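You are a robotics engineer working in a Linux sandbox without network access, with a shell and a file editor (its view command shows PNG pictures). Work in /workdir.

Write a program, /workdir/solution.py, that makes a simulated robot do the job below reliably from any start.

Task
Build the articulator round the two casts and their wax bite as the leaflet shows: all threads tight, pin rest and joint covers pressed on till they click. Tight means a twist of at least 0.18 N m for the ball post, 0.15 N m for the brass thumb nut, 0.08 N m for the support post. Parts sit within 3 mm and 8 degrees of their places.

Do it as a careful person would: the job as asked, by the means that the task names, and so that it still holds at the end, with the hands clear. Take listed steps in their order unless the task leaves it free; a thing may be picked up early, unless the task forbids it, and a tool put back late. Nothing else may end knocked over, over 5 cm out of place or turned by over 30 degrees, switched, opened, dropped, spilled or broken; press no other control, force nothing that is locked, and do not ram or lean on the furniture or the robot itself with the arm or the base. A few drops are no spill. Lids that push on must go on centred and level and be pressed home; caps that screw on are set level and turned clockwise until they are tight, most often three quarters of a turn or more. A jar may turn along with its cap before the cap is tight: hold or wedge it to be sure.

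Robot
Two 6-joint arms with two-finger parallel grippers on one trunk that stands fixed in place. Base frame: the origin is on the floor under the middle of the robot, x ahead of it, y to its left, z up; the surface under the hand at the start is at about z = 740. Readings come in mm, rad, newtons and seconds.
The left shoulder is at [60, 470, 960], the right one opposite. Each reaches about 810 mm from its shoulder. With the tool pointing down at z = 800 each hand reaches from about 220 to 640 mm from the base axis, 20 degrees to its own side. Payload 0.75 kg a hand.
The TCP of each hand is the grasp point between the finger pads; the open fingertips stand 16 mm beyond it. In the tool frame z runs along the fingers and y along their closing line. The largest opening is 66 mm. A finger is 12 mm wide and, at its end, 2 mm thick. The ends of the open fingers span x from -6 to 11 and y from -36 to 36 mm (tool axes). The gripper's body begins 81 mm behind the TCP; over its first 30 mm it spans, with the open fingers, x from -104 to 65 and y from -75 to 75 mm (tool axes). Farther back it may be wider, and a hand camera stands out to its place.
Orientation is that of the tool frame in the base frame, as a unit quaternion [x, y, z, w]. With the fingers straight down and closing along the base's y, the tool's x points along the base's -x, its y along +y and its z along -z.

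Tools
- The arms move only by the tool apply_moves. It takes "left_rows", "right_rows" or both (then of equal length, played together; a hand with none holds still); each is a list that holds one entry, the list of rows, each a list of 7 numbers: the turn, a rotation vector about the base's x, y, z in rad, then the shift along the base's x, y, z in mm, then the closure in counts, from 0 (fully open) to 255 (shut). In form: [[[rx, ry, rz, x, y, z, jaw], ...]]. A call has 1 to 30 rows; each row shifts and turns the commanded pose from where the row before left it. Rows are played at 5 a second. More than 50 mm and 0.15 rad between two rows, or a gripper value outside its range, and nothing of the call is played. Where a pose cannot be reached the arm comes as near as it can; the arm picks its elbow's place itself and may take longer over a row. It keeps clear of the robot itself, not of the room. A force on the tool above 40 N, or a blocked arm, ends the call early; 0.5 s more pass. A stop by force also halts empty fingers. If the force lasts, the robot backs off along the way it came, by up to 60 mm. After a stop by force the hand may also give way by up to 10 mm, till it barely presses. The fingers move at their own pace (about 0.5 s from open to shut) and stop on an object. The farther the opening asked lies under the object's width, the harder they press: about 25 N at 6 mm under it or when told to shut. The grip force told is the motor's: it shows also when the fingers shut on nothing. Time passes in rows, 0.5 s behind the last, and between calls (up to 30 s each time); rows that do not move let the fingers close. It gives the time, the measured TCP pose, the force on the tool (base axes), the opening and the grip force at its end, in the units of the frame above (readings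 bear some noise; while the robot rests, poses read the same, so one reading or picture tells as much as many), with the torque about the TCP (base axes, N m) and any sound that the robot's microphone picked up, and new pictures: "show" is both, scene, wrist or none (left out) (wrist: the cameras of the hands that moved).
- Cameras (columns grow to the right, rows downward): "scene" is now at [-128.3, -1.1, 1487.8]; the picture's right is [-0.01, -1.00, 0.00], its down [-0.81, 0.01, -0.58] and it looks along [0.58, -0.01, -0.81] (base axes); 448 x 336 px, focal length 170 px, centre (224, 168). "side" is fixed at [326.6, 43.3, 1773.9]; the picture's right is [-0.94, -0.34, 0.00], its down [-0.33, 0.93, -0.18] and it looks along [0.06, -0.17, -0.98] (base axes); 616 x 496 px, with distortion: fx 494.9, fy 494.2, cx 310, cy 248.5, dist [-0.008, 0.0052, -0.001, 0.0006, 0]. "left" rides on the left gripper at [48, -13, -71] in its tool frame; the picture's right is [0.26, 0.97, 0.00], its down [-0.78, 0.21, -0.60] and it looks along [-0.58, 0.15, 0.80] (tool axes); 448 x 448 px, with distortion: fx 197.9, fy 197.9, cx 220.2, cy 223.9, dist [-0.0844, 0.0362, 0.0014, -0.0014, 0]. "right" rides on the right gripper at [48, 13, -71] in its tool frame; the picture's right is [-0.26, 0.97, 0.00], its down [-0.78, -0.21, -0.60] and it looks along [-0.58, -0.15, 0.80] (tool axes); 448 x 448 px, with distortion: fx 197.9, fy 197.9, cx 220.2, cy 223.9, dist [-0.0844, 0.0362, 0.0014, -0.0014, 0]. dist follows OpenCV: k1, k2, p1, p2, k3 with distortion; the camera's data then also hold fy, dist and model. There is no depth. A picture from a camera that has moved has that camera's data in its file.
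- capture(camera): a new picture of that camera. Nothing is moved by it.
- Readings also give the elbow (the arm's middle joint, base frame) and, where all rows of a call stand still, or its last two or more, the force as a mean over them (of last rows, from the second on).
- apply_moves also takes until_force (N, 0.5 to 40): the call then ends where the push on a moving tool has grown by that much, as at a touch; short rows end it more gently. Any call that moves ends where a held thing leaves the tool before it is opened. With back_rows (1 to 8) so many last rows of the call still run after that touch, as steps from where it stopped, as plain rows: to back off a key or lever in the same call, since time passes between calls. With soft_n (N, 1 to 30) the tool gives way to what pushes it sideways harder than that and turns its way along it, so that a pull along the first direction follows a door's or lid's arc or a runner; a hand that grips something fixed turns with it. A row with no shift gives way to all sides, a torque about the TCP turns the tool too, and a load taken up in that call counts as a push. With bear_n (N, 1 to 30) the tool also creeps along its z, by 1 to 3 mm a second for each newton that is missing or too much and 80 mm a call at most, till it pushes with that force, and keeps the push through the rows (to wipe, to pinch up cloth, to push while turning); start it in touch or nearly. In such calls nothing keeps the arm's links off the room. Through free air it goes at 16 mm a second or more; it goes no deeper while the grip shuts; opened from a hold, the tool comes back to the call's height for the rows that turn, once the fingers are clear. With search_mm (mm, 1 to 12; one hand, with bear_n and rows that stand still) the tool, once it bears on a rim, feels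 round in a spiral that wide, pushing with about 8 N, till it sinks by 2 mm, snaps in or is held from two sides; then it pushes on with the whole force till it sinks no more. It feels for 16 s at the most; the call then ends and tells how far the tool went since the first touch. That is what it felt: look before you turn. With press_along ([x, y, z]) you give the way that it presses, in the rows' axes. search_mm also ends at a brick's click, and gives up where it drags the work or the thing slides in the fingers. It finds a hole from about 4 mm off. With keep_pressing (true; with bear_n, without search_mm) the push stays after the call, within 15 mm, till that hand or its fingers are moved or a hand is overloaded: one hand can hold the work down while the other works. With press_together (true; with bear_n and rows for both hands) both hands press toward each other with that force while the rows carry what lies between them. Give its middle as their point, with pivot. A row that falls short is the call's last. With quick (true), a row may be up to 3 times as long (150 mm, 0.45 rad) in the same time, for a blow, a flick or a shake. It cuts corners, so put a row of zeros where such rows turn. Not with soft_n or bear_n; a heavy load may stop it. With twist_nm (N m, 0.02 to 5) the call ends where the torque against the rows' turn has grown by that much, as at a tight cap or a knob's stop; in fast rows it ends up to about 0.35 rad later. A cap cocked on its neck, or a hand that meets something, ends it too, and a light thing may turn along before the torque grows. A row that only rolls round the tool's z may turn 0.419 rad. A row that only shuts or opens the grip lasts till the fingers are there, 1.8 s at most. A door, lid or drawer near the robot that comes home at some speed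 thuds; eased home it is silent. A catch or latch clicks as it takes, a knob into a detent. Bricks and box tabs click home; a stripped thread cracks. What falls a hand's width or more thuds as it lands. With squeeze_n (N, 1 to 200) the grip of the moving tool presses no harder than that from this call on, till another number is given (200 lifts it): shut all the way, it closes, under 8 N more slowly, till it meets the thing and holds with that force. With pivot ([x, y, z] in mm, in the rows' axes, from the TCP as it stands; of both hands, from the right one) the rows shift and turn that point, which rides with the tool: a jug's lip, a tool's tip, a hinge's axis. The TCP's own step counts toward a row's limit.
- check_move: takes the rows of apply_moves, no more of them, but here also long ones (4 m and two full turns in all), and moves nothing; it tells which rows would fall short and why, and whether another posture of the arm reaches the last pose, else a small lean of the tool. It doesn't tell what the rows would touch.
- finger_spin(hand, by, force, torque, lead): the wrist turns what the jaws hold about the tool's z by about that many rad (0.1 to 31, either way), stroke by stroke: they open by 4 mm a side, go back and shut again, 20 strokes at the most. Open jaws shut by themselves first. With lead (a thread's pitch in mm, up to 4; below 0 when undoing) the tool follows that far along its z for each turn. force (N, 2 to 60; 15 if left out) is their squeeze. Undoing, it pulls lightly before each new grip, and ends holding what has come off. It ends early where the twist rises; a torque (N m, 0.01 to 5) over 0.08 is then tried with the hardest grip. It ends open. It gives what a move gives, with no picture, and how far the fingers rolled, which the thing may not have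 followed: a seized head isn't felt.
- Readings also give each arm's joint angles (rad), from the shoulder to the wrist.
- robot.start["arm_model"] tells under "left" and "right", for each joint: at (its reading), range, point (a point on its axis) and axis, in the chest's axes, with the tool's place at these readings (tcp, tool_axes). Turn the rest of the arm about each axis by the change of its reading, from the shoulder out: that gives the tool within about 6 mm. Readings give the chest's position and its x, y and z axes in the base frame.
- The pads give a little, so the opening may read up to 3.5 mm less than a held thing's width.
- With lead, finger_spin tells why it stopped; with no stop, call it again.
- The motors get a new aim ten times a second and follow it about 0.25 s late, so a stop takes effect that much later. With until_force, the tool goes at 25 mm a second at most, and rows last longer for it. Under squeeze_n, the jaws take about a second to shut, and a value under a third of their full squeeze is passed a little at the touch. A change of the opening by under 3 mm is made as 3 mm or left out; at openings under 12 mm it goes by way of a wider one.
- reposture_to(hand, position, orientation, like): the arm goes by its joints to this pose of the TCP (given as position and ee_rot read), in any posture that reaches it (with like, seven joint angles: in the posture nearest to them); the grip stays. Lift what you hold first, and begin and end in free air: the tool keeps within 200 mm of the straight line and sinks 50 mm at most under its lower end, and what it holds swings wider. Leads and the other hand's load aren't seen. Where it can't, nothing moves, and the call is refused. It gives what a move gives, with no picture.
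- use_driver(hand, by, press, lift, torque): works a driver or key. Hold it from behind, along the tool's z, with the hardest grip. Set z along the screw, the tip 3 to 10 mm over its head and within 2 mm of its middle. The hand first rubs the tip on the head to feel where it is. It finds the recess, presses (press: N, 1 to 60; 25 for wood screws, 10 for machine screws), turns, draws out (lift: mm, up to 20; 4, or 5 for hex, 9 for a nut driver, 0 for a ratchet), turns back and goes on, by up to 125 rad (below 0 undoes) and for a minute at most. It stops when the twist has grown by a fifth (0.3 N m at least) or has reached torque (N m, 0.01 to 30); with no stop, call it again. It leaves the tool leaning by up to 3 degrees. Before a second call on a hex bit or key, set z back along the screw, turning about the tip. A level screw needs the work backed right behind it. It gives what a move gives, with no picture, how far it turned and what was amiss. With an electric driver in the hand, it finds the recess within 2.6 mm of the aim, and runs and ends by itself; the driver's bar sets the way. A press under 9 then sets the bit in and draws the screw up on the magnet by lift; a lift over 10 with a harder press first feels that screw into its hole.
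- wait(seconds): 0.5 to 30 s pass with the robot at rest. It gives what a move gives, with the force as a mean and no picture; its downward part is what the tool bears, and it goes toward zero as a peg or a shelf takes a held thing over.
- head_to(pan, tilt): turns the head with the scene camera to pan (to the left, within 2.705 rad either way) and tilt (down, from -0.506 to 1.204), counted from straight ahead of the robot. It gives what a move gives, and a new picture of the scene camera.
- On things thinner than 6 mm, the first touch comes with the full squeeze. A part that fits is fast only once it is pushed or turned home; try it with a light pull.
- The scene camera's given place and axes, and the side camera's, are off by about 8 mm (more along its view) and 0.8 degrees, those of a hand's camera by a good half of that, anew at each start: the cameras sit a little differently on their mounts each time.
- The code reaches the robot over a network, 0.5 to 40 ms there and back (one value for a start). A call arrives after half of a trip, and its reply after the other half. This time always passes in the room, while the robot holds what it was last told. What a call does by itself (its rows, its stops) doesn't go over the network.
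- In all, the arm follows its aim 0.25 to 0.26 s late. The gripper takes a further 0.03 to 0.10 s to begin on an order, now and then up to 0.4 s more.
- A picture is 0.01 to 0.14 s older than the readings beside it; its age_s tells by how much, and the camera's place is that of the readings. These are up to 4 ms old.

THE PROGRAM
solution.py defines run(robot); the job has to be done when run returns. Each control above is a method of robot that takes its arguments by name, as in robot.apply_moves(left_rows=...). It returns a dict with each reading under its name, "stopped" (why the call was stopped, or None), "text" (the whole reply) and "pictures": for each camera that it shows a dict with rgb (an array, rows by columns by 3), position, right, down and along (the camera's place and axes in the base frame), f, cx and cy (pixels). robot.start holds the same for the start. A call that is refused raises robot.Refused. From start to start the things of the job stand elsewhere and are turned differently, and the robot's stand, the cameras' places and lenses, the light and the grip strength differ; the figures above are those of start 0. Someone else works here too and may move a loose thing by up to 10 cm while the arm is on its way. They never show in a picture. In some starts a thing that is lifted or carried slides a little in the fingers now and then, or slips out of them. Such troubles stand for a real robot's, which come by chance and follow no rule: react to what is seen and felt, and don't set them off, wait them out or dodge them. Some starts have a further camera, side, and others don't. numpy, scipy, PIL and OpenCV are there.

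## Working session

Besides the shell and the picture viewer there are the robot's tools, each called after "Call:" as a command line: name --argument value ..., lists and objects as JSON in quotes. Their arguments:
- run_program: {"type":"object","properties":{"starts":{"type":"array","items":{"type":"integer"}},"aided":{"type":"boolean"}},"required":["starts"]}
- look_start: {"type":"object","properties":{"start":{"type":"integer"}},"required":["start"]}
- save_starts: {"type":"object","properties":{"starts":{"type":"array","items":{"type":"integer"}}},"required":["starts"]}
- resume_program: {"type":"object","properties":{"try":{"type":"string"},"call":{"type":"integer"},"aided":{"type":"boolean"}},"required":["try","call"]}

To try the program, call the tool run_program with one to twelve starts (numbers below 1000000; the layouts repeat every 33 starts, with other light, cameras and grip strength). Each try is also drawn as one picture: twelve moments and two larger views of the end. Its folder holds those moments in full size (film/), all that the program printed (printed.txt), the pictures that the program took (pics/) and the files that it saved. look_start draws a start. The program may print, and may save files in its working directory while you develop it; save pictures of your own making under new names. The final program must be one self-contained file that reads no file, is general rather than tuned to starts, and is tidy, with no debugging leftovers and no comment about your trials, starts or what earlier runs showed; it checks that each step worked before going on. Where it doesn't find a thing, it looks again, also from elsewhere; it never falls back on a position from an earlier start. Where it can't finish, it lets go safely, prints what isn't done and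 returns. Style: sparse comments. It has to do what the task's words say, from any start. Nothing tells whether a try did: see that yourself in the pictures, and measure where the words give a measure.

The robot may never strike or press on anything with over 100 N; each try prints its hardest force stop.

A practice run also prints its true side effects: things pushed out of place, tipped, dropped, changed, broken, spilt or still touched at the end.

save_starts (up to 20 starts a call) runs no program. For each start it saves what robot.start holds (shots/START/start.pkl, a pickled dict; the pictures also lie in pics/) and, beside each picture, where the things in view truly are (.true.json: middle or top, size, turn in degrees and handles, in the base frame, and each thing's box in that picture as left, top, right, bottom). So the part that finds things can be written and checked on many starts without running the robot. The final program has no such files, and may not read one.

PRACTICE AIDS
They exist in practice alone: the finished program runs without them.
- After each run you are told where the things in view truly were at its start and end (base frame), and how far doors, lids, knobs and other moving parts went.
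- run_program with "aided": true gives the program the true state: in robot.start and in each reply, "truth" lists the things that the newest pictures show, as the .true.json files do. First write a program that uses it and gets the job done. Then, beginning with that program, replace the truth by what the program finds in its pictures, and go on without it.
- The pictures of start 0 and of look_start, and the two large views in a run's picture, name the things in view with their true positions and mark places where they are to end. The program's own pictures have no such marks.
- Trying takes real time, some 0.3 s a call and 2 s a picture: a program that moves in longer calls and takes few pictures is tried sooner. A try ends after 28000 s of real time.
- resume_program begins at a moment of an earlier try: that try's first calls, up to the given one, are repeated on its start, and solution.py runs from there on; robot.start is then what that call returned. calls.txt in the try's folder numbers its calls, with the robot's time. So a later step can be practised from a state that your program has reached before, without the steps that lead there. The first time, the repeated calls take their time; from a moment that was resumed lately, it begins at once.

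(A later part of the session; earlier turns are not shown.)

```bash
cd /workdir && cat src/j_handling.py src/k_job.py ex5.py devtail.py t8.py
```

```text
# ---------------------------------------------------------------- picking up and putting down

SURVEY = [('right', 360, -480, 0, 0), ('right', 520, -450, 0, 0), ('right', 570, -400, 0, 25), ('right', 490, -190, 0, 20),
          ('right', 400, -150, 0, 0), ('left', 390, 110, 0, 0), ('left', 500, 150, 0, 15)]
MORE_VIEWS = [('right', x, y, yaw, 10) for yaw in (-50, 50) for x, y in ((330, -400), (500, -540), (530, -330), (420, -160))]
MORE_VIEWS += [('left', x, y, -45, 20) for x, y in ((330, 0), (480, 40), (500, 260), (350, 260))]
WAX_SQUEEZE = 4


class Handling(Rig):
    def note(self, *a):
        pass

    def give_way(self, arm):
        """Parks the other arm before this one sets to work."""
        for other in self.arms.values():
            if other is not arm and other.held is None and way_length(other.pose, PARKED[other.side]) > 40:
                other.jaw = 0
                self.travel(other, PARKED[other.side], look=False)

    def complete(self):
        kinds = [body.kind for body in self.belief.bodies if not body.lost]
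        return all(kinds.count(kind) == count for kind, (count, *_) in SIGNS.items())

    def look_from(self, side, x, y, yaw, lean):
        arm = self.arms[side]
        self.give_way(arm)
        arm.jaw = 0
        self.search(self.travel(arm, pose(downward(yaw * DEG, lean * DEG), (x, y, TABLE + 210))))

    def survey(self):
        for side in ('right', 'left'):
            arm = self.arms[side]
            arm.mount = fit_mount(arm.mount, [(Picture(self.reply['pictures'][side]), arm.width)])
        self.search(self.look(self.arms['right']))
        for view in SURVEY:
            self.look_from(*view)
        for view in MORE_VIEWS:
            if not self.complete():
                self.look_from(*view)
        self.bench = cv2.morphologyEx(np.uint8(self.bench), cv2.MORPH_CLOSE, np.ones((13, 13)), borderValue=0) > 0
        if not self.complete():
            raise Trouble('some parts were not found')

    def locate(self, body):
        """Looks round until a lost part is found again, beginning near its last place."""
        near = sorted(SURVEY + MORE_VIEWS, key=lambda view: np.linalg.norm(body.pose[:2, 3] - view[1:3]))
        for view in near:
            if body.lost and self.arms[view[0]].held is None:
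                self.look_from(*view)
        if body.lost:
            raise Trouble(f'the {body.kind} was not found again')

    def pick(self, body, choose, lift=30):
        """Takes hold of a part by the plan that `choose` makes for it as it then stands."""
        for _ in range(5):
            self.locate(body)
            plan, planned = choose(), body.pose
            if plan is None:
                return None
            arm = plan.arm
            self.give_way(arm)
            arm.jaw = jaw_for(min(plan.handle.width + 16, OPEN))
            view = self.travel(arm, self.raised(arm, shift(z=40) @ planned @ plan.grip, 0))
            self.search(view)
            if body.kind in BOSSES and not body.lost:
                view.spin(body)
            self.note('hover', arm, body)
            if body.lost or way_length(planned, body.pose) > 40 or np.linalg.norm(between(planned, body.pose)[:3]) > 8:
                continue
            if self.grasp(plan, body):
                if lift:
                    self.belief.loosen(body, spread(0.1, 0.1, 0.3, 0.3))
                    self.go(arm, shift(z=lift) @ arm.pose, pace=8, last=2, look=True)
                    self.note('lifted', arm, body)
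                return plan
        raise Trouble(f'the {body.kind} could not be gripped')

    def grasp(self, plan, body):
        arm = plan.arm
        self.go(arm, shift(z=min(body.shape.height - plan.handle.tips + 5, 20)) @ body.pose @ plan.grip, look=True)
        for tolerance in (0.7, 0.9, 1.2, 1.6, 2.2):
            if body.lost:
                break
            self.go(arm, body.pose @ plan.grip, pace=6, look=True)
            miss = between(arm.pose, body.pose @ plan.grip)
            self.note('aim', arm, body, miss)
            if not body.lost and np.linalg.norm(miss[:3] * (1, 1, 0.6)) < tolerance * (1 if body.kind in SCREWED else 1.6):
                self.set_jaws(arm, 0, look=True, squeeze_n=WAX_SQUEEZE if body.kind == 'wax' else 200)
                self.belief.loosen(body, spread(0.7, 0.05, 0.15, 1.5))
                self.look(arm)
                self.note('shut', arm, body)
                if abs(arm.width + 1.5 - plan.handle.width) < 4.5:
                    self.belief.hand_over(body, arm, spread(0.05, 0.05, 0.1, 0.1))
                    arm.held = body
                    return True
                self.set_jaws(arm, min(plan.handle.width + 16, OPEN))
                break
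        self.go(arm, shift(z=40) @ arm.pose, last=4, look=True)
        return False

    def tool_for(self, body, goal, height=0.0):
        return shift(z=height) @ goal @ inv(body.local)

    def release(self, arm, onto, rise=45):
        """Opens the hand, rises and looks at what it has left there."""
        body, arm.held = arm.held, None
        self.belief.hand_over(body, onto, spread(0.6, 1.0, 1.0, 1.5))
        if onto is Bench:
            level = pose(rot(Z * yaw_of(body.pose)), [*body.pose[:2, 3], TABLE])
            self.belief.expect(body, Bench, level, spread(9, 0.1, 0.1, 9))
        self.set_jaws(arm, min(arm.width + 12, OPEN))
        return self.go(arm, self.raised(arm, shift(z=rise) @ arm.pose, 0), last=4, look=True)

    def put_down(self, arm, goal):
        body = arm.held
        self.travel(arm, self.tool_for(body, goal, 14))
        self.go(arm, self.tool_for(body, goal, 4), pace=5, last=1)
        self.go(arm, self.tool_for(body, goal, -3), pace=2, last=2, free=False)
        self.note('down', arm, body)
        self.release(arm, Bench)
        self.note('left', arm, body)

    def tow(self, arm, goal):
        """Slides the held part over the bench."""
        body = arm.held
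        start = body.pose
        for end in (0.5, 1):
            target = moved(start, between(start, goal) * end)
            self.go(arm, self.tool_for(body, target), pace=10, last=2, look=True, free=False)
            self.note('tow', arm, body)
        self.release(arm, Bench)

    def staging(self, body, seat, keep_clear=np.zeros((0, 2)), also=()):
        """A plan that takes a part to a free spot, from which the right arm can bring it to its seat."""
        planner, right = Planner(self.belief, body, also=also), self.arms['right']
        picks = {arm: planner.picks(arm, body.pose) for arm in self.arms.values()}
        found = []
        for cost, spot in planner.free_spots(self.bench, keep_clear):
            if len(found) >= 8:
                break
            if np.linalg.norm((spot[:3, 3] - SHOULDER['right'])[:2]) > (560 if body.kind in SCREWED else 640):
                continue
            plans = [plan for arm in picks if (plan := planner.plan(arm, picks[arm], spot))]
            onward = plans and planner.plan(right, planner.picks(right, spot, body.kind in SCREWED), seat)
            if onward:
                plan = min(plans, key=itemgetter(0))
                found.append(plan._replace(cost=cost + plan.cost + 2 * onward.cost, spin=spot @ plan.spin))
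        return min(found, key=itemgetter(0), default=None)

    def stage(self, body, *arguments):
        plan = self.pick(body, lambda: self.staging(body, *arguments))
        if plan is None:
            raise Trouble(f'no free spot for the {body.kind}')
        self.put_down(plan.arm, plan.spin)


# ---------------------------------------------------------------- the job

# In the leaflet's order: kind, place on the base, and how far above it the part begins to engage.
Step = namedtuple('Step', 'kind seat entry')
STEPS = [Step(kind, shift(x, y, DECK + z), entry) for kind, x, y, z, entry in [
    ('rest', 0, NOSE_Y, 0, 8), ('pillar', -ROD_X, ROD_Y, 0, 93.5), ('pillar', ROD_X, ROD_Y, 0, 93.5),
    ('bar', 0, ROD_Y, 70, 23.5), ('ball', -ROD_X, ROD_Y, 82, 11.5), ('ball', ROD_X, ROD_Y, 82, 11.5),
    ('green', 0, 0, 0, 5), ('plaster', 0, 0, 10, 5), ('lower', 0, 0, 27, 5), ('wax', 0, 1.5, 47, 4),
    ('upper', 0, 0, 54, 4), ('plaster', 0, 0, 78, 5), ('red', 0, 0, 95, 5), ('arm', 0, 0, 105, 22.5),
    ('support', 0, ROD_Y, 114.5, 9.5), ('nut', 0, 0, 114.5, 12.5), ('pin', 0, NOSE_Y, 16, 110),
    ('cover', -ROD_X, ROD_Y, 114.5, 6), ('cover', ROD_X, ROD_Y, 114.5, 6)]]
LEVERS = {'bar': 55, 'arm': 70, 'wax': 25, 'upper': 25, 'green': 12, 'plaster': 12, 'lower': 12, 'red': 12}
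BASE_HULL = Solid('blue', mirrored([(24, -85), (72, 49), (72, 81)]), -999, 999)


class Job(Handling):
    def __init__(self, robot):
        super().__init__(robot)
        self.seated = []

    @property
    def base(self):
        return next(body for body in self.belief.bodies if body.kind == 'base')

    def loose(self, kind=None):
        return [body for body in self.belief.bodies if body not in [self.base] + self.seated and kind in (None, body.kind)]

    @staticmethod
    def base_gap(start, goal, points):
        """How near each point comes to the base on its way, with more room asked round its rods at the end."""
        way = [moved(start, between(start, goal) * share) for share in np.linspace(0.3, 1, 5)]
        gaps = [(carry(inv(T), points) @ BASE_HULL.normals.T - BASE_HULL.offsets).max(1) for T in way]
        rods = carry(goal, [(-ROD_X, ROD_Y, 0), (ROD_X, ROD_Y, 0)])
        return np.min(gaps + [np.linalg.norm((points - rod)[:, :2], axis=1) - 40 for rod in rods], 0)

    def in_the_way(self, goal):
        return [body for body in self.loose()
                if self.base_gap(self.base.pose, goal, carry(body.pose, body.shape.cloud[::9])).min() < 14]

    def base_goal(self):
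        """A place where the right arm can turn every thread and the left one reaches the nose."""
        found = []
        for x, y, yaw in product(range(370, 451, 20), range(-180, -59, 15), range(-140, -79, 15)):
            T = pose(rot(Z * yaw * DEG), (x, y, TABLE))
            threads = max(np.linalg.norm((carry(T, p) - SHOULDER['right'])[:2]) for p in [(-ROD_X, ROD_Y, 0), (0, 0, 0)])
            nose = np.linalg.norm((carry(T, (0, NOSE_Y, 0)) - SHOULDER['left'])[:2])
            cells = np.rint((carry(T, BASE_HULL.corners)[:, :2] - BENCH[0]) / 10).astype(int)
            if threads < 555 and nose < 660 and self.bench[cells[:, 0], cells[:, 1]].all():
                blocking = sum(1 if body.kind in ('rest', 'ball') else 2 for body in self.in_the_way(T))
                found.append((blocking + max(nose - 590, 0) / 50 + way_length(self.base.pose, T) / 300, T))
        if not found:
            raise Trouble('no place for the base')
        return min(found, key=itemgetter(0))[1]

    def place_base(self):
        base, right, goal = self.base, self.arms['right'], self.base_goal()
        self.note('base goal', None, None, goal[:2, 3], yaw_of(goal) / DEG, [b.kind for b in self.in_the_way(goal)])
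        grid = np.pad(BENCH_GRID.reshape(-1, 2), ((0, 0), (0, 1)))
        while blocking := self.in_the_way(goal):
            body = blocking[0]
            seat = goal @ next(step.seat for step in STEPS if step.kind == body.kind)
            self.stage(body, seat, grid[self.base_gap(base.pose, goal, grid) < 14, :2], [carry(goal, base.shape.cloud)])

        def choose():
            planner = Planner(self.belief, base)
            return planner.plan(right, planner.picks(right, base.pose), goal)

        if self.pick(base, choose, lift=0) is None:
            raise Trouble('the base is out of reach')
        self.tow(right, goal)

    def fetch(self, step):
        """Takes the part for a step in hand, by way of a free spot where no grip suits both ends."""
        arm = self.arms['left' if step.kind == 'pin' else 'right']
        body = min(self.loose(step.kind), key=lambda body: np.linalg.norm(body.pose[:3, 3] - SHOULDER[arm.side]))

        def choose():
            planner = Planner(self.belief, body)
            picks = planner.picks(arm, body.pose, step.kind in SCREWED)
            return planner.plan(arm, picks, self.base.pose @ step.seat, step.entry + 20)

        for _ in range(3):
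            plan = self.pick(body, choose, lift=45)
            if plan:
                return plan
            self.stage(body, self.base.pose @ step.seat)
        raise Trouble(f'the {step.kind} is out of reach')

    def offset(self, body, goal):
        """How far the part is off its goal: sideways at its worst point, and upward."""
        miss = between(goal, body.pose)
        return np.linalg.norm(miss[:2]) + abs(miss[5]) * LEVERS.get(body.kind, 0), miss[2]

    def insert(self, arm, step, seat, deep):
        """Aims the held part over its seat and lets it down, till it has sunk to `deep` above the seat."""
        body = arm.held

        def tool(height):
            return self.tool_for(body, self.base.pose @ seat, height)

        self.travel(arm, tool(step.entry + 16))
        for _ in range(8):
            for tolerance in (0.45, 0.55, 0.65, 0.8, 1.0, 1.3):
                self.go(arm, tool(step.entry + 3), pace=5, look=True)
                aside, height = self.offset(body, self.base.pose @ seat)
                self.note('over', arm, body, aside, height - step.entry)
                if aside < tolerance and height < step.entry + 5:
                    break
            self.go(arm, tool(max(step.entry - 10, deep - 4)), pace=1.5, last=1.5, free=False)
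            aside, height = self.offset(body, self.base.pose @ seat)
            self.note('in', arm, body, aside, height - step.entry)
            if height < max(step.entry - 5, deep + 1.5):
                return
            self.belief.loosen(body, spread(0.3, 0.3, 1, 1))
            self.belief.loosen(self.base, spread(0.3, 0, 0, 0.2))
        raise Trouble(f'the {step.kind} would not go on')
def main(robot):
    job=Job(robot);tag=resumed(job)
    if tag is None:
        job.survey();checkpoint(job,'surveyed')
        for b in job.belief.bodies: job.note('found',None,b)
    if tag in (None,'surveyed'):
        job.place_base();job.note('placed',None,job.base);checkpoint(job,'based')
    step=STEPS[0]
    plan=job.fetch(step);arm=plan.arm;body=arm.held
    job.insert(arm,step,step.seat@plan.spin,4)
    checkpoint(job,'rest in')
    job.release(arm,job.base);job.note('released',arm,body)

import pickle, os, sys, glob, time as _time, traceback
np.set_printoptions(precision=1,suppress=True,linewidth=250)
KIND={'articulator base':'base','pillar':'pillar','cross bar':'bar','green mounting plate':'green','plaster block':'plaster','lower cast':'lower','wax bite':'wax','upper cast':'upper','red mounting plate':'red','upper arm':'arm','guide pin':'pin','ball post':'ball','pin rest':'rest'}
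def truth_pose(x):
    k=KIND[x['name']];s=SHAPES[k];R=rot(Z*x['yaw']*DEG);m=(s.low+s.high)/2
    return k,pose(R,np.array(x['centre'])-R@m),x['tilt'],x['foot_top_z']
class Logged:
    def __init__(s,robot):
        s._r=robot;s.start=robot.start;s.Refused=robot.Refused;s.log=[('start',{},s.slim(robot.start))];s.n=0;s.truth={};s.file=open('dev.txt','w',buffering=1)
    @staticmethod
    def slim(o):
        o=dict(o);o['pictures']={k:{**p,'rgb':None} for k,p in o.get('pictures',{}).items()};return o
    def __getattr__(s,name):
        f=getattr(s._r,name)
        def call(**kw):
            s.n+=1
            o=f(**kw);s.log.append((name,kw,s.slim(o)))
            extra=[l for l in o['text'].split('\n') if not l.startswith(('time','left','right','chest','head'))]
            if o.get('stopped') or extra: print(f'  #{s.n} {name}',{k:v for k,v in kw.items() if 'rows' not in k},'STOP',o.get('stopped'),extra,file=s.file)
            if o.get('truth'): s.truth=[truth_pose(x) for x in o['truth'] if x['name'] in KIND];s.raw=o['truth']
            return o
        return call
def dev_note(self,tag,arm=None,body=None,*a):
    r=self.robot;txt=f'#{r.n} {self.reply["time"]:.0f}s {tag}'
    if body is not None:
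        base=self.base.pose;L=inv(base)@body.pose if np.linalg.norm(between(base,body.pose)[:2])<100 and body.kind!='base' else None
        txt+=f' {body.kind} fit {body.fit if body.fit is None else round(body.fit,2)}'
        T=body.pose if L is None else L
        txt+=f' {"W" if L is None else "B"}{T[:3,3]} y{yaw_of(T)/DEG:.1f} t{tilt_of(T)/DEG:.1f}'
        c=[x for x in r.truth if x[0]==body.kind];tb=[x for x in r.truth if x[0]=='base']
        if c and r.log[-1][2].get('truth'):
            x=min(c,key=lambda x:np.linalg.norm(between(x[1],body.pose)[:3]));T=x[1] if L is None or not tb else inv(tb[0][1])@x[1]
            txt+=f' TRUE{T[:3,3]} y{yaw_of(T)/DEG:.0f} t{x[2]}'
    if arm is not None: txt+=f' {arm.side[0]} w{arm.width:.1f} lean{tilt_of(arm.pose)/DEG:.0f} F{arm.force.round()}'
    print(txt,*[np.round(v,2) if isinstance(v,(float,np.ndarray)) else v for v in a],file=r.file)
Handling.note=dev_note
def freeze(job):
    B=job.belief;idx={id(m):i for i,m in enumerate(B.arms+B.bodies)};ref=lambda m:None if m is None else -1 if m is Bench else idx[id(m)]
    return dict(P=B.P.copy(),arms=[{**{k:(v.copy() if isinstance(v,np.ndarray) else v) for k,v in vars(a).items()},'held':ref(a.held)} for a in B.arms],
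        bodies=[{**{k:v for k,v in vars(b).items() if k!='shape'},'parent':ref(b.parent)} for b in B.bodies],bench=job.bench.copy(),seated=[ref(b) for b in job.seated],n=job.robot.n)
def thaw(job,d):
    B=job.belief;B.P=d['P'].copy();B.bodies=[Body(b['kind'],b['local']) for b in d['bodies']];M=B.arms+B.bodies;ref=lambda i:None if i is None else Bench if i<0 else M[i]
    for a,v in zip(B.arms,d['arms']): vars(a).update({k:(x.copy() if isinstance(x,np.ndarray) else x) for k,x in v.items()});a.held=ref(v['held'])
    for b,v in zip(B.bodies,d['bodies']): vars(b).update(v);b.parent=ref(v['parent'])
    job.bench=d['bench'];job.seated=[ref(i) for i in d['seated']]
def checkpoint(job,tag):
    pickle.dump((tag,freeze(job)),open(f'ck_{job.reply["time"]:.1f}_{job.reply["right_position"][0]:.1f}.pkl','wb'));print(f'CHECKPOINT {tag} call {job.robot.n}',file=job.robot.file)
def resumed(job):
    if job.reply['time']==0: return None
    fs=sorted(glob.glob(f'/workdir/runs/*/ck_{job.reply["time"]:.1f}_*.pkl'))
    c=[pickle.load(open(f,'rb')) for f in fs]
    tag,d=min(c,key=lambda x:np.linalg.norm(x[1]['arms'][1]['reading'][:3,3]-job.reply['right_position']))
    thaw(job,d);job.robot.n=d['n'];return tag
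_look=Rig.look
def dev_look(self,arm):
    try: st=freeze(self)
    except Exception: st=None
    v=_look(self,arm);LOOKS.append((self.robot.n,arm.side,st,{k:x for k,x in vars(v.picture).items() if k not in('rgb','soft')}));return v
LOOKS=[];Rig.look=dev_look
def run(robot):
    robot=Logged(robot)
    try: main(robot)
    except Exception: traceback.print_exc(file=robot.file);print(traceback.format_exc()[-300:])
    finally:
        pickle.dump(robot.log,open('log.pkl','wb'))
        for l in LOOKS:
            if l[2]: l[2]['P']=l[2]['P'].astype(np.float32);l[2]['bench']=None
        pickle.dump(LOOKS,open('looks.pkl','wb'))
from dev import *
class R: pass
def offline(s):
    r=R();r.start=pickle.load(open('shots/0/start.pkl','rb'));j=Job(r)
    for k,T in truths(s):j.belief.add(Body(k,T),spread())
    j.bench=(BENCH_GRID[...,0]>=300)&(BENCH_GRID[...,0]<650)&(BENCH_GRID[...,1]>-650)&(BENCH_GRID[...,1]<300)
    return j
if __name__=='__main__':
  for s in range(33):
    j=offline(s);t=time.time();goal=j.base_goal();txt=f'{s} {goal[:2,3]} {yaw_of(goal)/DEG:.0f}'
    grid=np.pad(BENCH_GRID.reshape(-1,2),((0,0),(0,1)))
    for b in j.in_the_way(goal):
        seat=goal@next(st.seat for st in STEPS if st.kind==b.kind)
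        p=j.staging(b,seat,grid[j.base_gap(j.base.pose,goal,grid)<14,:2],[carry(goal,j.base.shape.cloud)])
        txt+=f' {b.kind}:'+(f'{p.arm.side[0]}{p.spin[:2,3].round()}' if p else 'NONE')
        if p:b.local=p.spin
    P=Planner(j.belief,j.base);a=j.arms['right'];txt+=' tow '+str(bool(P.plan(a,P.picks(a,j.base.pose),goal)))
    print(txt,round(time.time()-t,1))
```

```bash
cd /workdir && cat src/d_picture.py src/e_arm.py
```

```text
# ---------------------------------------------------------------- pictures and their edges

def log_colour(rgb):
    """Log brightness, red over green and blue over green."""
    L = np.log(np.maximum(rgb, 0) + 8.0)
    return np.stack([np.log(np.maximum(rgb, 0).mean(-1) + 8.0), L[..., 0] - L[..., 1], L[..., 2] - L[..., 1]], -1)


class Picture:
    def __init__(self, data):
        self.rgb = np.asarray(data['rgb'], np.float32)
        self.focal = np.array([data['f'], data.get('fy', data['f'])], float)
        self.centre = np.array([data['cx'], data['cy']], float)
        self.dist = np.array(data.get('dist', np.zeros(5)), float)
        self.size = np.array(self.rgb.shape[1::-1])
        self.soft = log_colour(cv2.GaussianBlur(self.rgb, (0, 0), 0.9)).astype(np.float32)

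    def project(self, points):
        depth = np.maximum(points[..., 2], 1e-3)
        x, y = np.clip(points[..., 0] / depth, -2.5, 2.5), np.clip(points[..., 1] / depth, -2.5, 2.5)
        k1, k2, p1, p2, k3 = self.dist
        r = x * x + y * y
        bent = np.stack([x * k + 2 * p1 * x * y + p2 * (r + 2 * x * x),
                         y * k + p1 * (r + 2 * y * y) + 2 * p2 * x * y], -1)
        return np.where(points[..., 2:] > 5, bent * self.focal + self.centre, -1e3)

    def rays(self, pixels):
        flat = ((np.asarray(pixels, float) - self.centre) / self.focal).reshape(-1, 1, 2)
        if not len(flat):
            return np.zeros((0, 3))
        xy = cv2.undistortPointsIter(flat, np.eye(3), self.dist, None, None, (3, 15, 1e-8))[:, 0]
        return np.c_[xy, np.ones(len(xy))]

    def inside(self, pixels, margin=4):
        return ((pixels > margin) & (pixels < self.size - 1 - margin)).all(-1)

    def sample(self, pixels, image=None):
        image = self.rgb if image is None else image
        at = [pixels[..., 1], pixels[..., 0]]
        if image.ndim == 2:
            return map_coordinates(image, at, order=1, mode='nearest')
        return np.stack([map_coordinates(image[..., c], at, order=1, mode='nearest') for c in range(3)], -1)

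    def profiles(self, pixels, normals, steps):
        """Colours along each normal, averaged a little along the edge."""
        line = pixels[:, None] + normals[:, None] * steps[None, :, None]
        along = normals[:, None, ::-1] * (1, -1)
        return sum(self.sample(line + k * along) for k in (-1, 0, 1)) / 3


def cast(scene, rays):
    """For rays from the camera through (shape, pose in the camera) pairs: depth, colour, normal, owner."""
    n = len(rays)
    depth, colour = np.full(n, np.inf), np.full(n, COLOUR_INDEX['table'])
    normal, owner = np.zeros((n, 3)), np.full(n, -1)
    length = np.linalg.norm(rays, axis=1)
    for number, (shape, T) in enumerate(scene):
        eye, local = inv(T)[:3, 3], rays @ T[:3, :3]

        def passing(chosen, centre, radius):
            to = centre - eye
            ahead = np.maximum(local[chosen] @ to / length[chosen], 0)
            return chosen[to @ to - ahead ** 2 < radius ** 2]

        near = passing(np.arange(n), (shape.low + shape.high) / 2, np.linalg.norm(shape.high - shape.low) / 2)
        for solid in shape.solids if len(near) else ():
            i = passing(near, solid.centre, solid.radius)
            if not len(i):
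                continue
            slope = local[i] @ solid.normals.T
            slope[slope == 0] = 1e-12
            t = (solid.offsets - solid.normals @ eye) / slope
            entries = np.where(slope < 0, t, -np.inf)
            enter, leave = entries.max(1), np.where(slope > 0, t, np.inf).min(1)
            hit = (enter < leave) & (enter > 0) & (enter < depth[i])
            i = i[hit]
            depth[i], colour[i], owner[i] = enter[hit], COLOUR_INDEX[solid.colour], number
            normal[i] = solid.normals[entries[hit].argmax(1)] @ T[:3, :3].T
    return depth, colour, normal, owner


def edge_points(picture, shape, T, spacing=3.0):
    """Points along the outlines and creases of a shape: edge number and the share along that edge."""
    a, b, n1, n2 = shape.edges.transpose(1, 0, 2)
    eye = inv(T)[:3, 3] - a
    front1, front2 = (n1 * eye).sum(1) > 0, (n2 * eye).sum(1) > 0
    drawn = np.flatnonzero((front1 != front2) | (front1 & ((n1 * n2).sum(1) < 0.8)))
    ends = [carry(T, p[drawn]) for p in (a, b)]
    ends = [p[:, :2] / np.maximum(p[:, 2:], 15) * picture.focal for p in ends]
    lengths = np.minimum(np.linalg.norm(ends[1] - ends[0], axis=1), 500)
    total = np.cumsum(lengths)
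    if not len(total):
        return drawn, total
    at = np.arange(spacing / 2, total[-1], spacing)
    k = np.searchsorted(total, at)
    return drawn[k], 1 - (total[k] - at) / lengths[k]


class Edges:
    """The visible edge points of the chosen members of a scene, with the colours on both sides."""

    def __init__(self, picture, scene, chosen):
        parts = []
        for number in chosen:
            shape, T = scene[number]
            edge, share = edge_points(picture, shape, T)
            a, b, n1, n2 = shape.edges[edge].transpose(1, 0, 2)
            local = a + (b - a) * share[:, None]
            parts.append((np.full(len(edge), number), edge, share, local, carry(T, local),
                          unit(b - a) @ T[:3, :3].T, (n1 + n2) @ T[:3, :3].T))
        self.picture = picture
        self.owner, self.edge, self.share, self.local, self.point, self.tangent, outward = map(
            np.concatenate, zip(*parts))
        self.pixel = picture.project(self.point)
        along = unit(picture.project(self.point + 0.01 * self.tangent) - self.pixel)
        self.normal = along[:, ::-1] * (1, -1)
        outward = picture.project(self.point + 0.01 * outward) - self.pixel
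        self.normal *= np.where((outward * self.normal).sum(1) < 0, -1, 1)[:, None]
        self.keep(picture.inside(self.pixel))
        self.keep(cast(scene, self.point / self.point[:, 2:])[0] > self.point[:, 2] - 0.4)
        probes = self.pixel[None] + np.array([-2.2, -0.4, 0.4, 2.2])[:, None, None] * self.normal
        depth, colour, normal, _ = (v.reshape(4, len(self.owner), *v.shape[1:])
                                    for v in cast(scene, picture.rays(probes)))
        self.inner, self.outer = colour[1], colour[2]
        clean = (colour[0] == colour[1]) & (colour[2] == colour[3]) & (colour != COLOUR_INDEX['hand']).all(0)
        bend = (normal[:-1] * normal[1:]).sum(-1)
        step = np.abs(np.minimum(depth[1], 1e4) - np.minimum(depth[2], 1e4)) > 5
        crease = ((bend[1] < 0.8) | step) & (bend[0] > 0.8) & (bend[2] > 0.8)
        expected = COLOURS[self.inner] - COLOURS[self.outer]
        weights = expected / (COLOUR_SPREADS[self.inner] ** 2 + COLOUR_SPREADS[self.outer] ** 2)
        contrast = (weights * expected).sum(1)
        self.known, self.weights = contrast > 4, weights / np.maximum(contrast, 1e-6)[:, None]
        self.keep(clean & ((self.inner != self.outer) | crease))

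    def keep(self, chosen):
        for name, value in vars(self).items():
            if isinstance(value, np.ndarray):
                setattr(self, name, value[chosen])

    def responses(self, reach):
        """How well a step at each half pixel along the normal matches the colours expected there."""
        steps = np.arange(-reach - 4, reach + 4.01, 0.5)
        profile = self.picture.profiles(self.pixel, self.normal, steps)
        L = log_colour(profile)
        change = (L[:, 3:-13] + L[:, 5:-11] - L[:, 11:-5] - L[:, 13:-3]) / 2
        shade = np.abs(L[:, 6:-10, 0] - L[:, 10:-6, 0]) / 0.2
        return profile, steps, np.where(self.known[:, None], (change * self.weights[:, None]).sum(-1), shade)

    def search(self, shifts):
        """How well the edges match the picture when they are moved by each of these whole pixels."""
        chosen = np.unique(np.linspace(0, len(self.owner) - 1, 120).astype(int))
        known, soft = self.known[chosen], self.picture.soft
        sides = []
        for side in (-1.8, 1.8):
            at = np.rint(self.pixel[chosen] + side * self.normal[chosen]).astype(int)[:, None] + shifts
            at = np.clip(at, 0, self.picture.size - 1)
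            sides.append(soft[at[..., 1], at[..., 0]])
        change = sides[0] - sides[1]
        match = np.where(known[:, None], (change * self.weights[chosen, None]).sum(-1), np.abs(change[..., 0]) / 0.4)
        return np.average(np.clip(np.minimum(match, 2.6 - match), 0, 1), 0, np.where(known, 1, 0.3))

    def measure(self, reach):
        """Finds each edge within its reach in pixels: sets `found` and `seen`, the plane through it."""
        reach = np.broadcast_to(reach, self.owner.shape)
        profile, steps, response = self.responses(int(np.ceil(reach.max(initial=1))) + 1)
        offsets = steps[8:-8]
        peak = np.zeros(response.shape, bool)
        peak[:, 1:-1] = (response[:, 1:-1] >= response[:, :-2]) & (response[:, 1:-1] > response[:, 2:])
        away = np.abs(offsets) / (reach[:, None] + 0.5)
        score = np.where(peak & (away <= 1) & (response > 0.3), np.minimum(response, 1) * (1 - 0.6 * away ** 2), 0)
        best, rows = score.argmax(1), np.arange(len(score))
        self.found = score[rows, best] > 0
        self.strength = np.minimum(response[rows, best], 1)
        self.offset = refine_steps(profile, steps, best + 8, self.known)
        self.seen = self.picture.rays(self.pixel + self.normal * self.offset[:, None])
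        plane = np.cross(self.seen, self.tangent)
        plane /= np.linalg.norm(plane[:, :2], axis=1, keepdims=True) + 1e-9
        self.plane = plane * np.sign((plane[:, :2] * self.normal).sum(1))[:, None] * self.picture.focal[0]


def refine_steps(profile, steps, index, by_hue):
    """Sub-pixel place of a colour step, blind to shading on either side where the hues differ."""
    rows = np.arange(len(profile))
    inner, outer = profile[rows, index - 4], profile[rows, index + 4]
    shading = 0.15 * by_hue[:, None, None]
    spread = 9 * np.eye(3) + shading ** 2 * (inner[:, :, None] * inner[:, None] + outer[:, :, None] * outer[:, None])
    weights = np.linalg.solve(spread, (outer - inner)[:, :, None])
    rise = np.maximum(np.diff((profile @ weights)[..., 0], axis=1), 0)
    middles, place = (steps[1:] + steps[:-1]) / 2, steps[index]
    for _ in range(4):
        w = rise * np.exp(-0.5 * ((middles - place[:, None]) / 1.3) ** 2) + 1e-12
        place = (w * middles).sum(1) / w.sum(1)
    return np.clip(place, steps[index] - 1.5, steps[index] + 1.5)


def finger_outline(width):
    """Points on the fingers' outlines as the wrist camera sees them, their tangents and outward ways."""
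    lines = [((5.8, 0, 16), (0.1, 0, 16), (0, 1, 3), Z),
             ((-0.99, -0.06, 16), (-24.87, 6.54, -50), (0.04, 0.95, 24), -X),
             ((8.56, 2.4, 16), (18.97, 24.05, -35), (0.04, 0.75, 20), X + Z),
             ((24.1, 20, -41.83), (24.1, 30, -41.83), (0, 1, 6), X + Z)]
    found = []
    for mirror in np.array([[1, 1, 1], [1, -1, 1]]):
        for a, b, span, outward in lines:
            along = np.subtract(b, a)
            found += [np.array([a + along * t + Y * width / 2, unit(along), outward]) * mirror
                      for t in np.linspace(*span)]
    return np.array(found).transpose(1, 0, 2)


def fit_mount(nominal, views):
    """The camera's place on the hand, from the fingers' outlines in (picture, opening) pairs."""
    def projected(step, picture, width):
        T = inv(nominal @ pose(rot(step[3:]), step[:3]))
        points, tangents, outward = finger_outline(width)
        pixel, ahead, out = (picture.project(carry(T, points + 0.01 * v)) for v in (0, tangents, outward))
        normal = unit(ahead - pixel)[:, ::-1] * (1, -1)
        return pixel, normal * np.sign((normal * (out - pixel)).sum(1))[:, None]

    greys = [picture.rgb.mean(2) / np.percentile(picture.rgb.mean(2), 65) for picture, _ in views]
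    grid = np.mgrid[-9:9.1:1.5, -9:9.1:1.5, -18:18.1:2].reshape(3, -1).T
    scores = 0
    for (picture, width), grey in zip(views, greys):
        blurred, normal = cv2.GaussianBlur(np.minimum(grey, 0.6), (0, 0), 2), projected(np.zeros(6), picture, width)[1]
        pixel = picture.project(carry(inv(nominal), finger_outline(width)[0]) - grid[:, None])
        rise = picture.sample(pixel + 3 * normal, blurred) - picture.sample(pixel - 3 * normal, blurred)
        scores = scores + (rise * picture.inside(pixel, 0)).sum(1)
    step, prior = np.r_[grid[scores.argmax()], 0, 0, 0], np.diag(np.repeat([4, 0.006], 3) ** -2.0)
    for reach in (5, 4, 3, 2, 2, 2):
        A, b = prior.copy(), -prior @ step
        for (picture, width), grey in zip(views, greys):
            pixel, normal = projected(step, picture, width)
            steps = np.arange(-reach - 3, reach + 3.01, 0.5)
            profile = picture.profiles(pixel, normal, steps)
            shade = profile.mean(2) * grey.mean() / picture.rgb.mean()
            rise = (shade[:, 8:-4] - shade[:, 4:-8]) * (shade[:, 4:-8] < 0.55)
            offset = refine_steps(profile, steps, rise.argmax(1) + 6, np.zeros(len(pixel)))
            J = np.array([((projected(step + e, picture, width)[0] - pixel) * normal).sum(1)
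                          for e in np.eye(6) * 1e-4]).T / 1e-4
            weight = (rise.max(1) > 0.12) * picture.inside(pixel) / (0.06 + (offset / reach) ** 2)
            A, b = A + J.T @ (J * weight[:, None]), b + J.T @ (weight * offset)
        step = step + np.linalg.solve(A, b)
    return nominal @ pose(rot(step[3:]), step[:3])


# ---------------------------------------------------------------- one arm

NOMINAL_MOUNT = {'left': pose(rot([-0.5438, -0.4187, 1.2641]), [48.3, -12.8, -70.2]),
                 'right': pose(rot([-0.4483, -0.5821, 1.7594]), [48.3, 12.8, -70.2])}
OPEN = 66.0


class Trouble(Exception):
    """A step did not work out."""


def downward(yaw=0.0, lean=0.0):
    return rot(Z * yaw) @ rot(Y * (np.pi - lean))


def lever(point):
    """Turns a shift and a turn about a point into the same motion about the origin."""
    M = np.eye(6)
    M[:3, 3:] = skew(point)
    return M


def both_axes(R):
    return np.kron(np.eye(2), R)


def gravity_loads(q):
    fore = q[1] + q[2] - np.pi / 2
    hand = np.cos(fore) * np.cos(q[4]) - np.sin(fore) * np.sin(q[4]) * np.cos(q[3])
    return np.array([0, np.sin(q[1] + 0.2) + 0.6 * np.cos(fore), np.cos(fore) + 0.3 * hand, 0, hand, 0])


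class Arm:
    """Tracks where the tool truly is, and leads each soft joint by its friction lag.

    `error` holds joint offsets, a shift of the stand, a shift of the tool, the joints' flex under
    gravity and a local remainder that fades as the arm moves on.
    """
    OFFSETS, STAND, TOOL, FLEX, LOCAL = slice(0, 6), slice(6, 9), slice(9, 12), slice(12, 15), slice(15, 21)
    SIZE = 21

    def __init__(self, side, reply):
        self.side, self.error, self.slot = side, np.zeros(self.SIZE), None
        self.mount = NOMINAL_MOUNT[side]
        self.command, self.jaw, self.held = None, 0, None
        self.lag = np.array([[-2, 8, -6, -2, -2, -2], [2, 38, 16, 2, 5, 2]]) / 1000
        self.heading = np.zeros(6, int)
        self.read(reply)

    def read(self, reply):
        side = self.side
        self.reading = pose(Rotation.from_quat(reply[side + '_ee_rot']).as_matrix(), reply[side + '_position'])
        told = np.array(reply[side + '_joint angles'])[[0, 1, 3, 4, 5, 6]]
        self.q = told * ([-1, 1, 1, -1, 1, -1] if side == 'left' else 1)
        T, J = chain(side, self.q)
        weight = np.diag([1, 1, 1, 200, 200, 200]) ** 2
        self.q += np.linalg.solve(J.T @ weight @ J + 400 * np.eye(6), J.T @ weight @ between(T, self.reading))
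        self.width, self.force = reply[side + '_gripper_width'], np.array(reply[side + '_ft_force'])

    def joint_error(self, q):
        flex = np.zeros(6)
        flex[[1, 2, 4]] = self.error[self.FLEX]
        return self.error[self.OFFSETS] + flex * (gravity_loads(q) - [0, 1.1, 0.9, 0, 0, 0])

    def pose_at(self, q):
        T = chain(self.side, q + self.joint_error(q))[0]
        return moved(pose(p=self.error[self.STAND]) @ T @ pose(p=self.error[self.TOOL]), self.error[self.LOCAL])

    def joints_at(self, T):
        """Joint readings at which the tool truly has pose T, or None."""
        T = pose(p=-self.error[self.STAND]) @ moved(T, -self.error[self.LOCAL]) @ pose(p=-self.error[self.TOOL])
        q = joints_for(self.side, T)
        return None if q is None else q - self.joint_error(q - self.joint_error(q))

    @property
    def pose(self):
        return self.pose_at(self.q)

    def correct(self, step):
        self.error += step

    def twist(self, size):
        """How the tool moves with each entry of the belief."""
        T, J = chain(self.side, self.q + self.joint_error(self.q))
        flex = (J * (gravity_loads(self.q) - [0, 1.1, 0.9, 0, 0, 0]))[:, [1, 2, 4]]
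        G = np.zeros((6, size))
        G[:, self.slot] = lever(self.pose[:3, 3]) @ np.c_[J, np.eye(6, 3), both_axes(T[:3, :3])[:, :3], flex, np.eye(6)]
        return G

    def prior(self):
        spread = np.diag(np.r_[0.013, 0.007, 0.008, 0.05, 0.04, 0.05, [2.5] * 3, [0.7] * 3, [0.005] * 3, LOCAL_SPREAD])
        spread[self.STAND, self.OFFSETS] = -chain(self.side, self.q)[1][:3] @ spread[self.OFFSETS, self.OFFSETS]
        return spread @ spread.T

    def lead(self, q, heading):
        """The joint aim that brings each joint to q when it arrives from the given side."""
        return q - self.lag[heading, np.arange(6)] * self.lag_scale(q)

    @staticmethod
    def lag_scale(q):
        return np.r_[1, 0.3 + 0.5 * max(gravity_loads(q)[1], 0.3), 1, 1, 1, 1]

    def rows_for(self, path, jaw):
        """Rows that take the commanded pose through a path of joint readings."""
        rows, last = [], self.q
        for q in path:
            self.heading = np.where(np.abs(q - last) > 0.002, q < last, self.heading)
            aim, last = self.lead(q, self.heading), np.where(np.abs(q - last) > 0.002, q, last)
            rows += self.rows_to(chain(self.side, aim)[0], jaw)
        return rows

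    def rows_to(self, T, jaw):
        step = between(self.command, T)
        n = int(max(np.linalg.norm(step[:3]) / 49, np.linalg.norm(step[3:]) / 0.147)) + 1
        self.command = T
        return [[*map(float, step[3:] / n), *map(float, step[:3] / n), jaw]] * n

    def learn_lag(self, goal):
        miss = np.clip((self.q - goal) / self.lag_scale(goal), -0.02, 0.02)
        self.lag[self.heading, np.arange(6)] += 0.6 * miss
        middle, half = self.lag.mean(0), np.maximum(np.diff(self.lag, axis=0)[0] / 2, 0)
        self.lag = np.array([middle - half, middle + half])


LOCAL_SPREAD = np.r_[0.7, 0.7, 0.7, np.full(3, 0.2 * DEG)]
```

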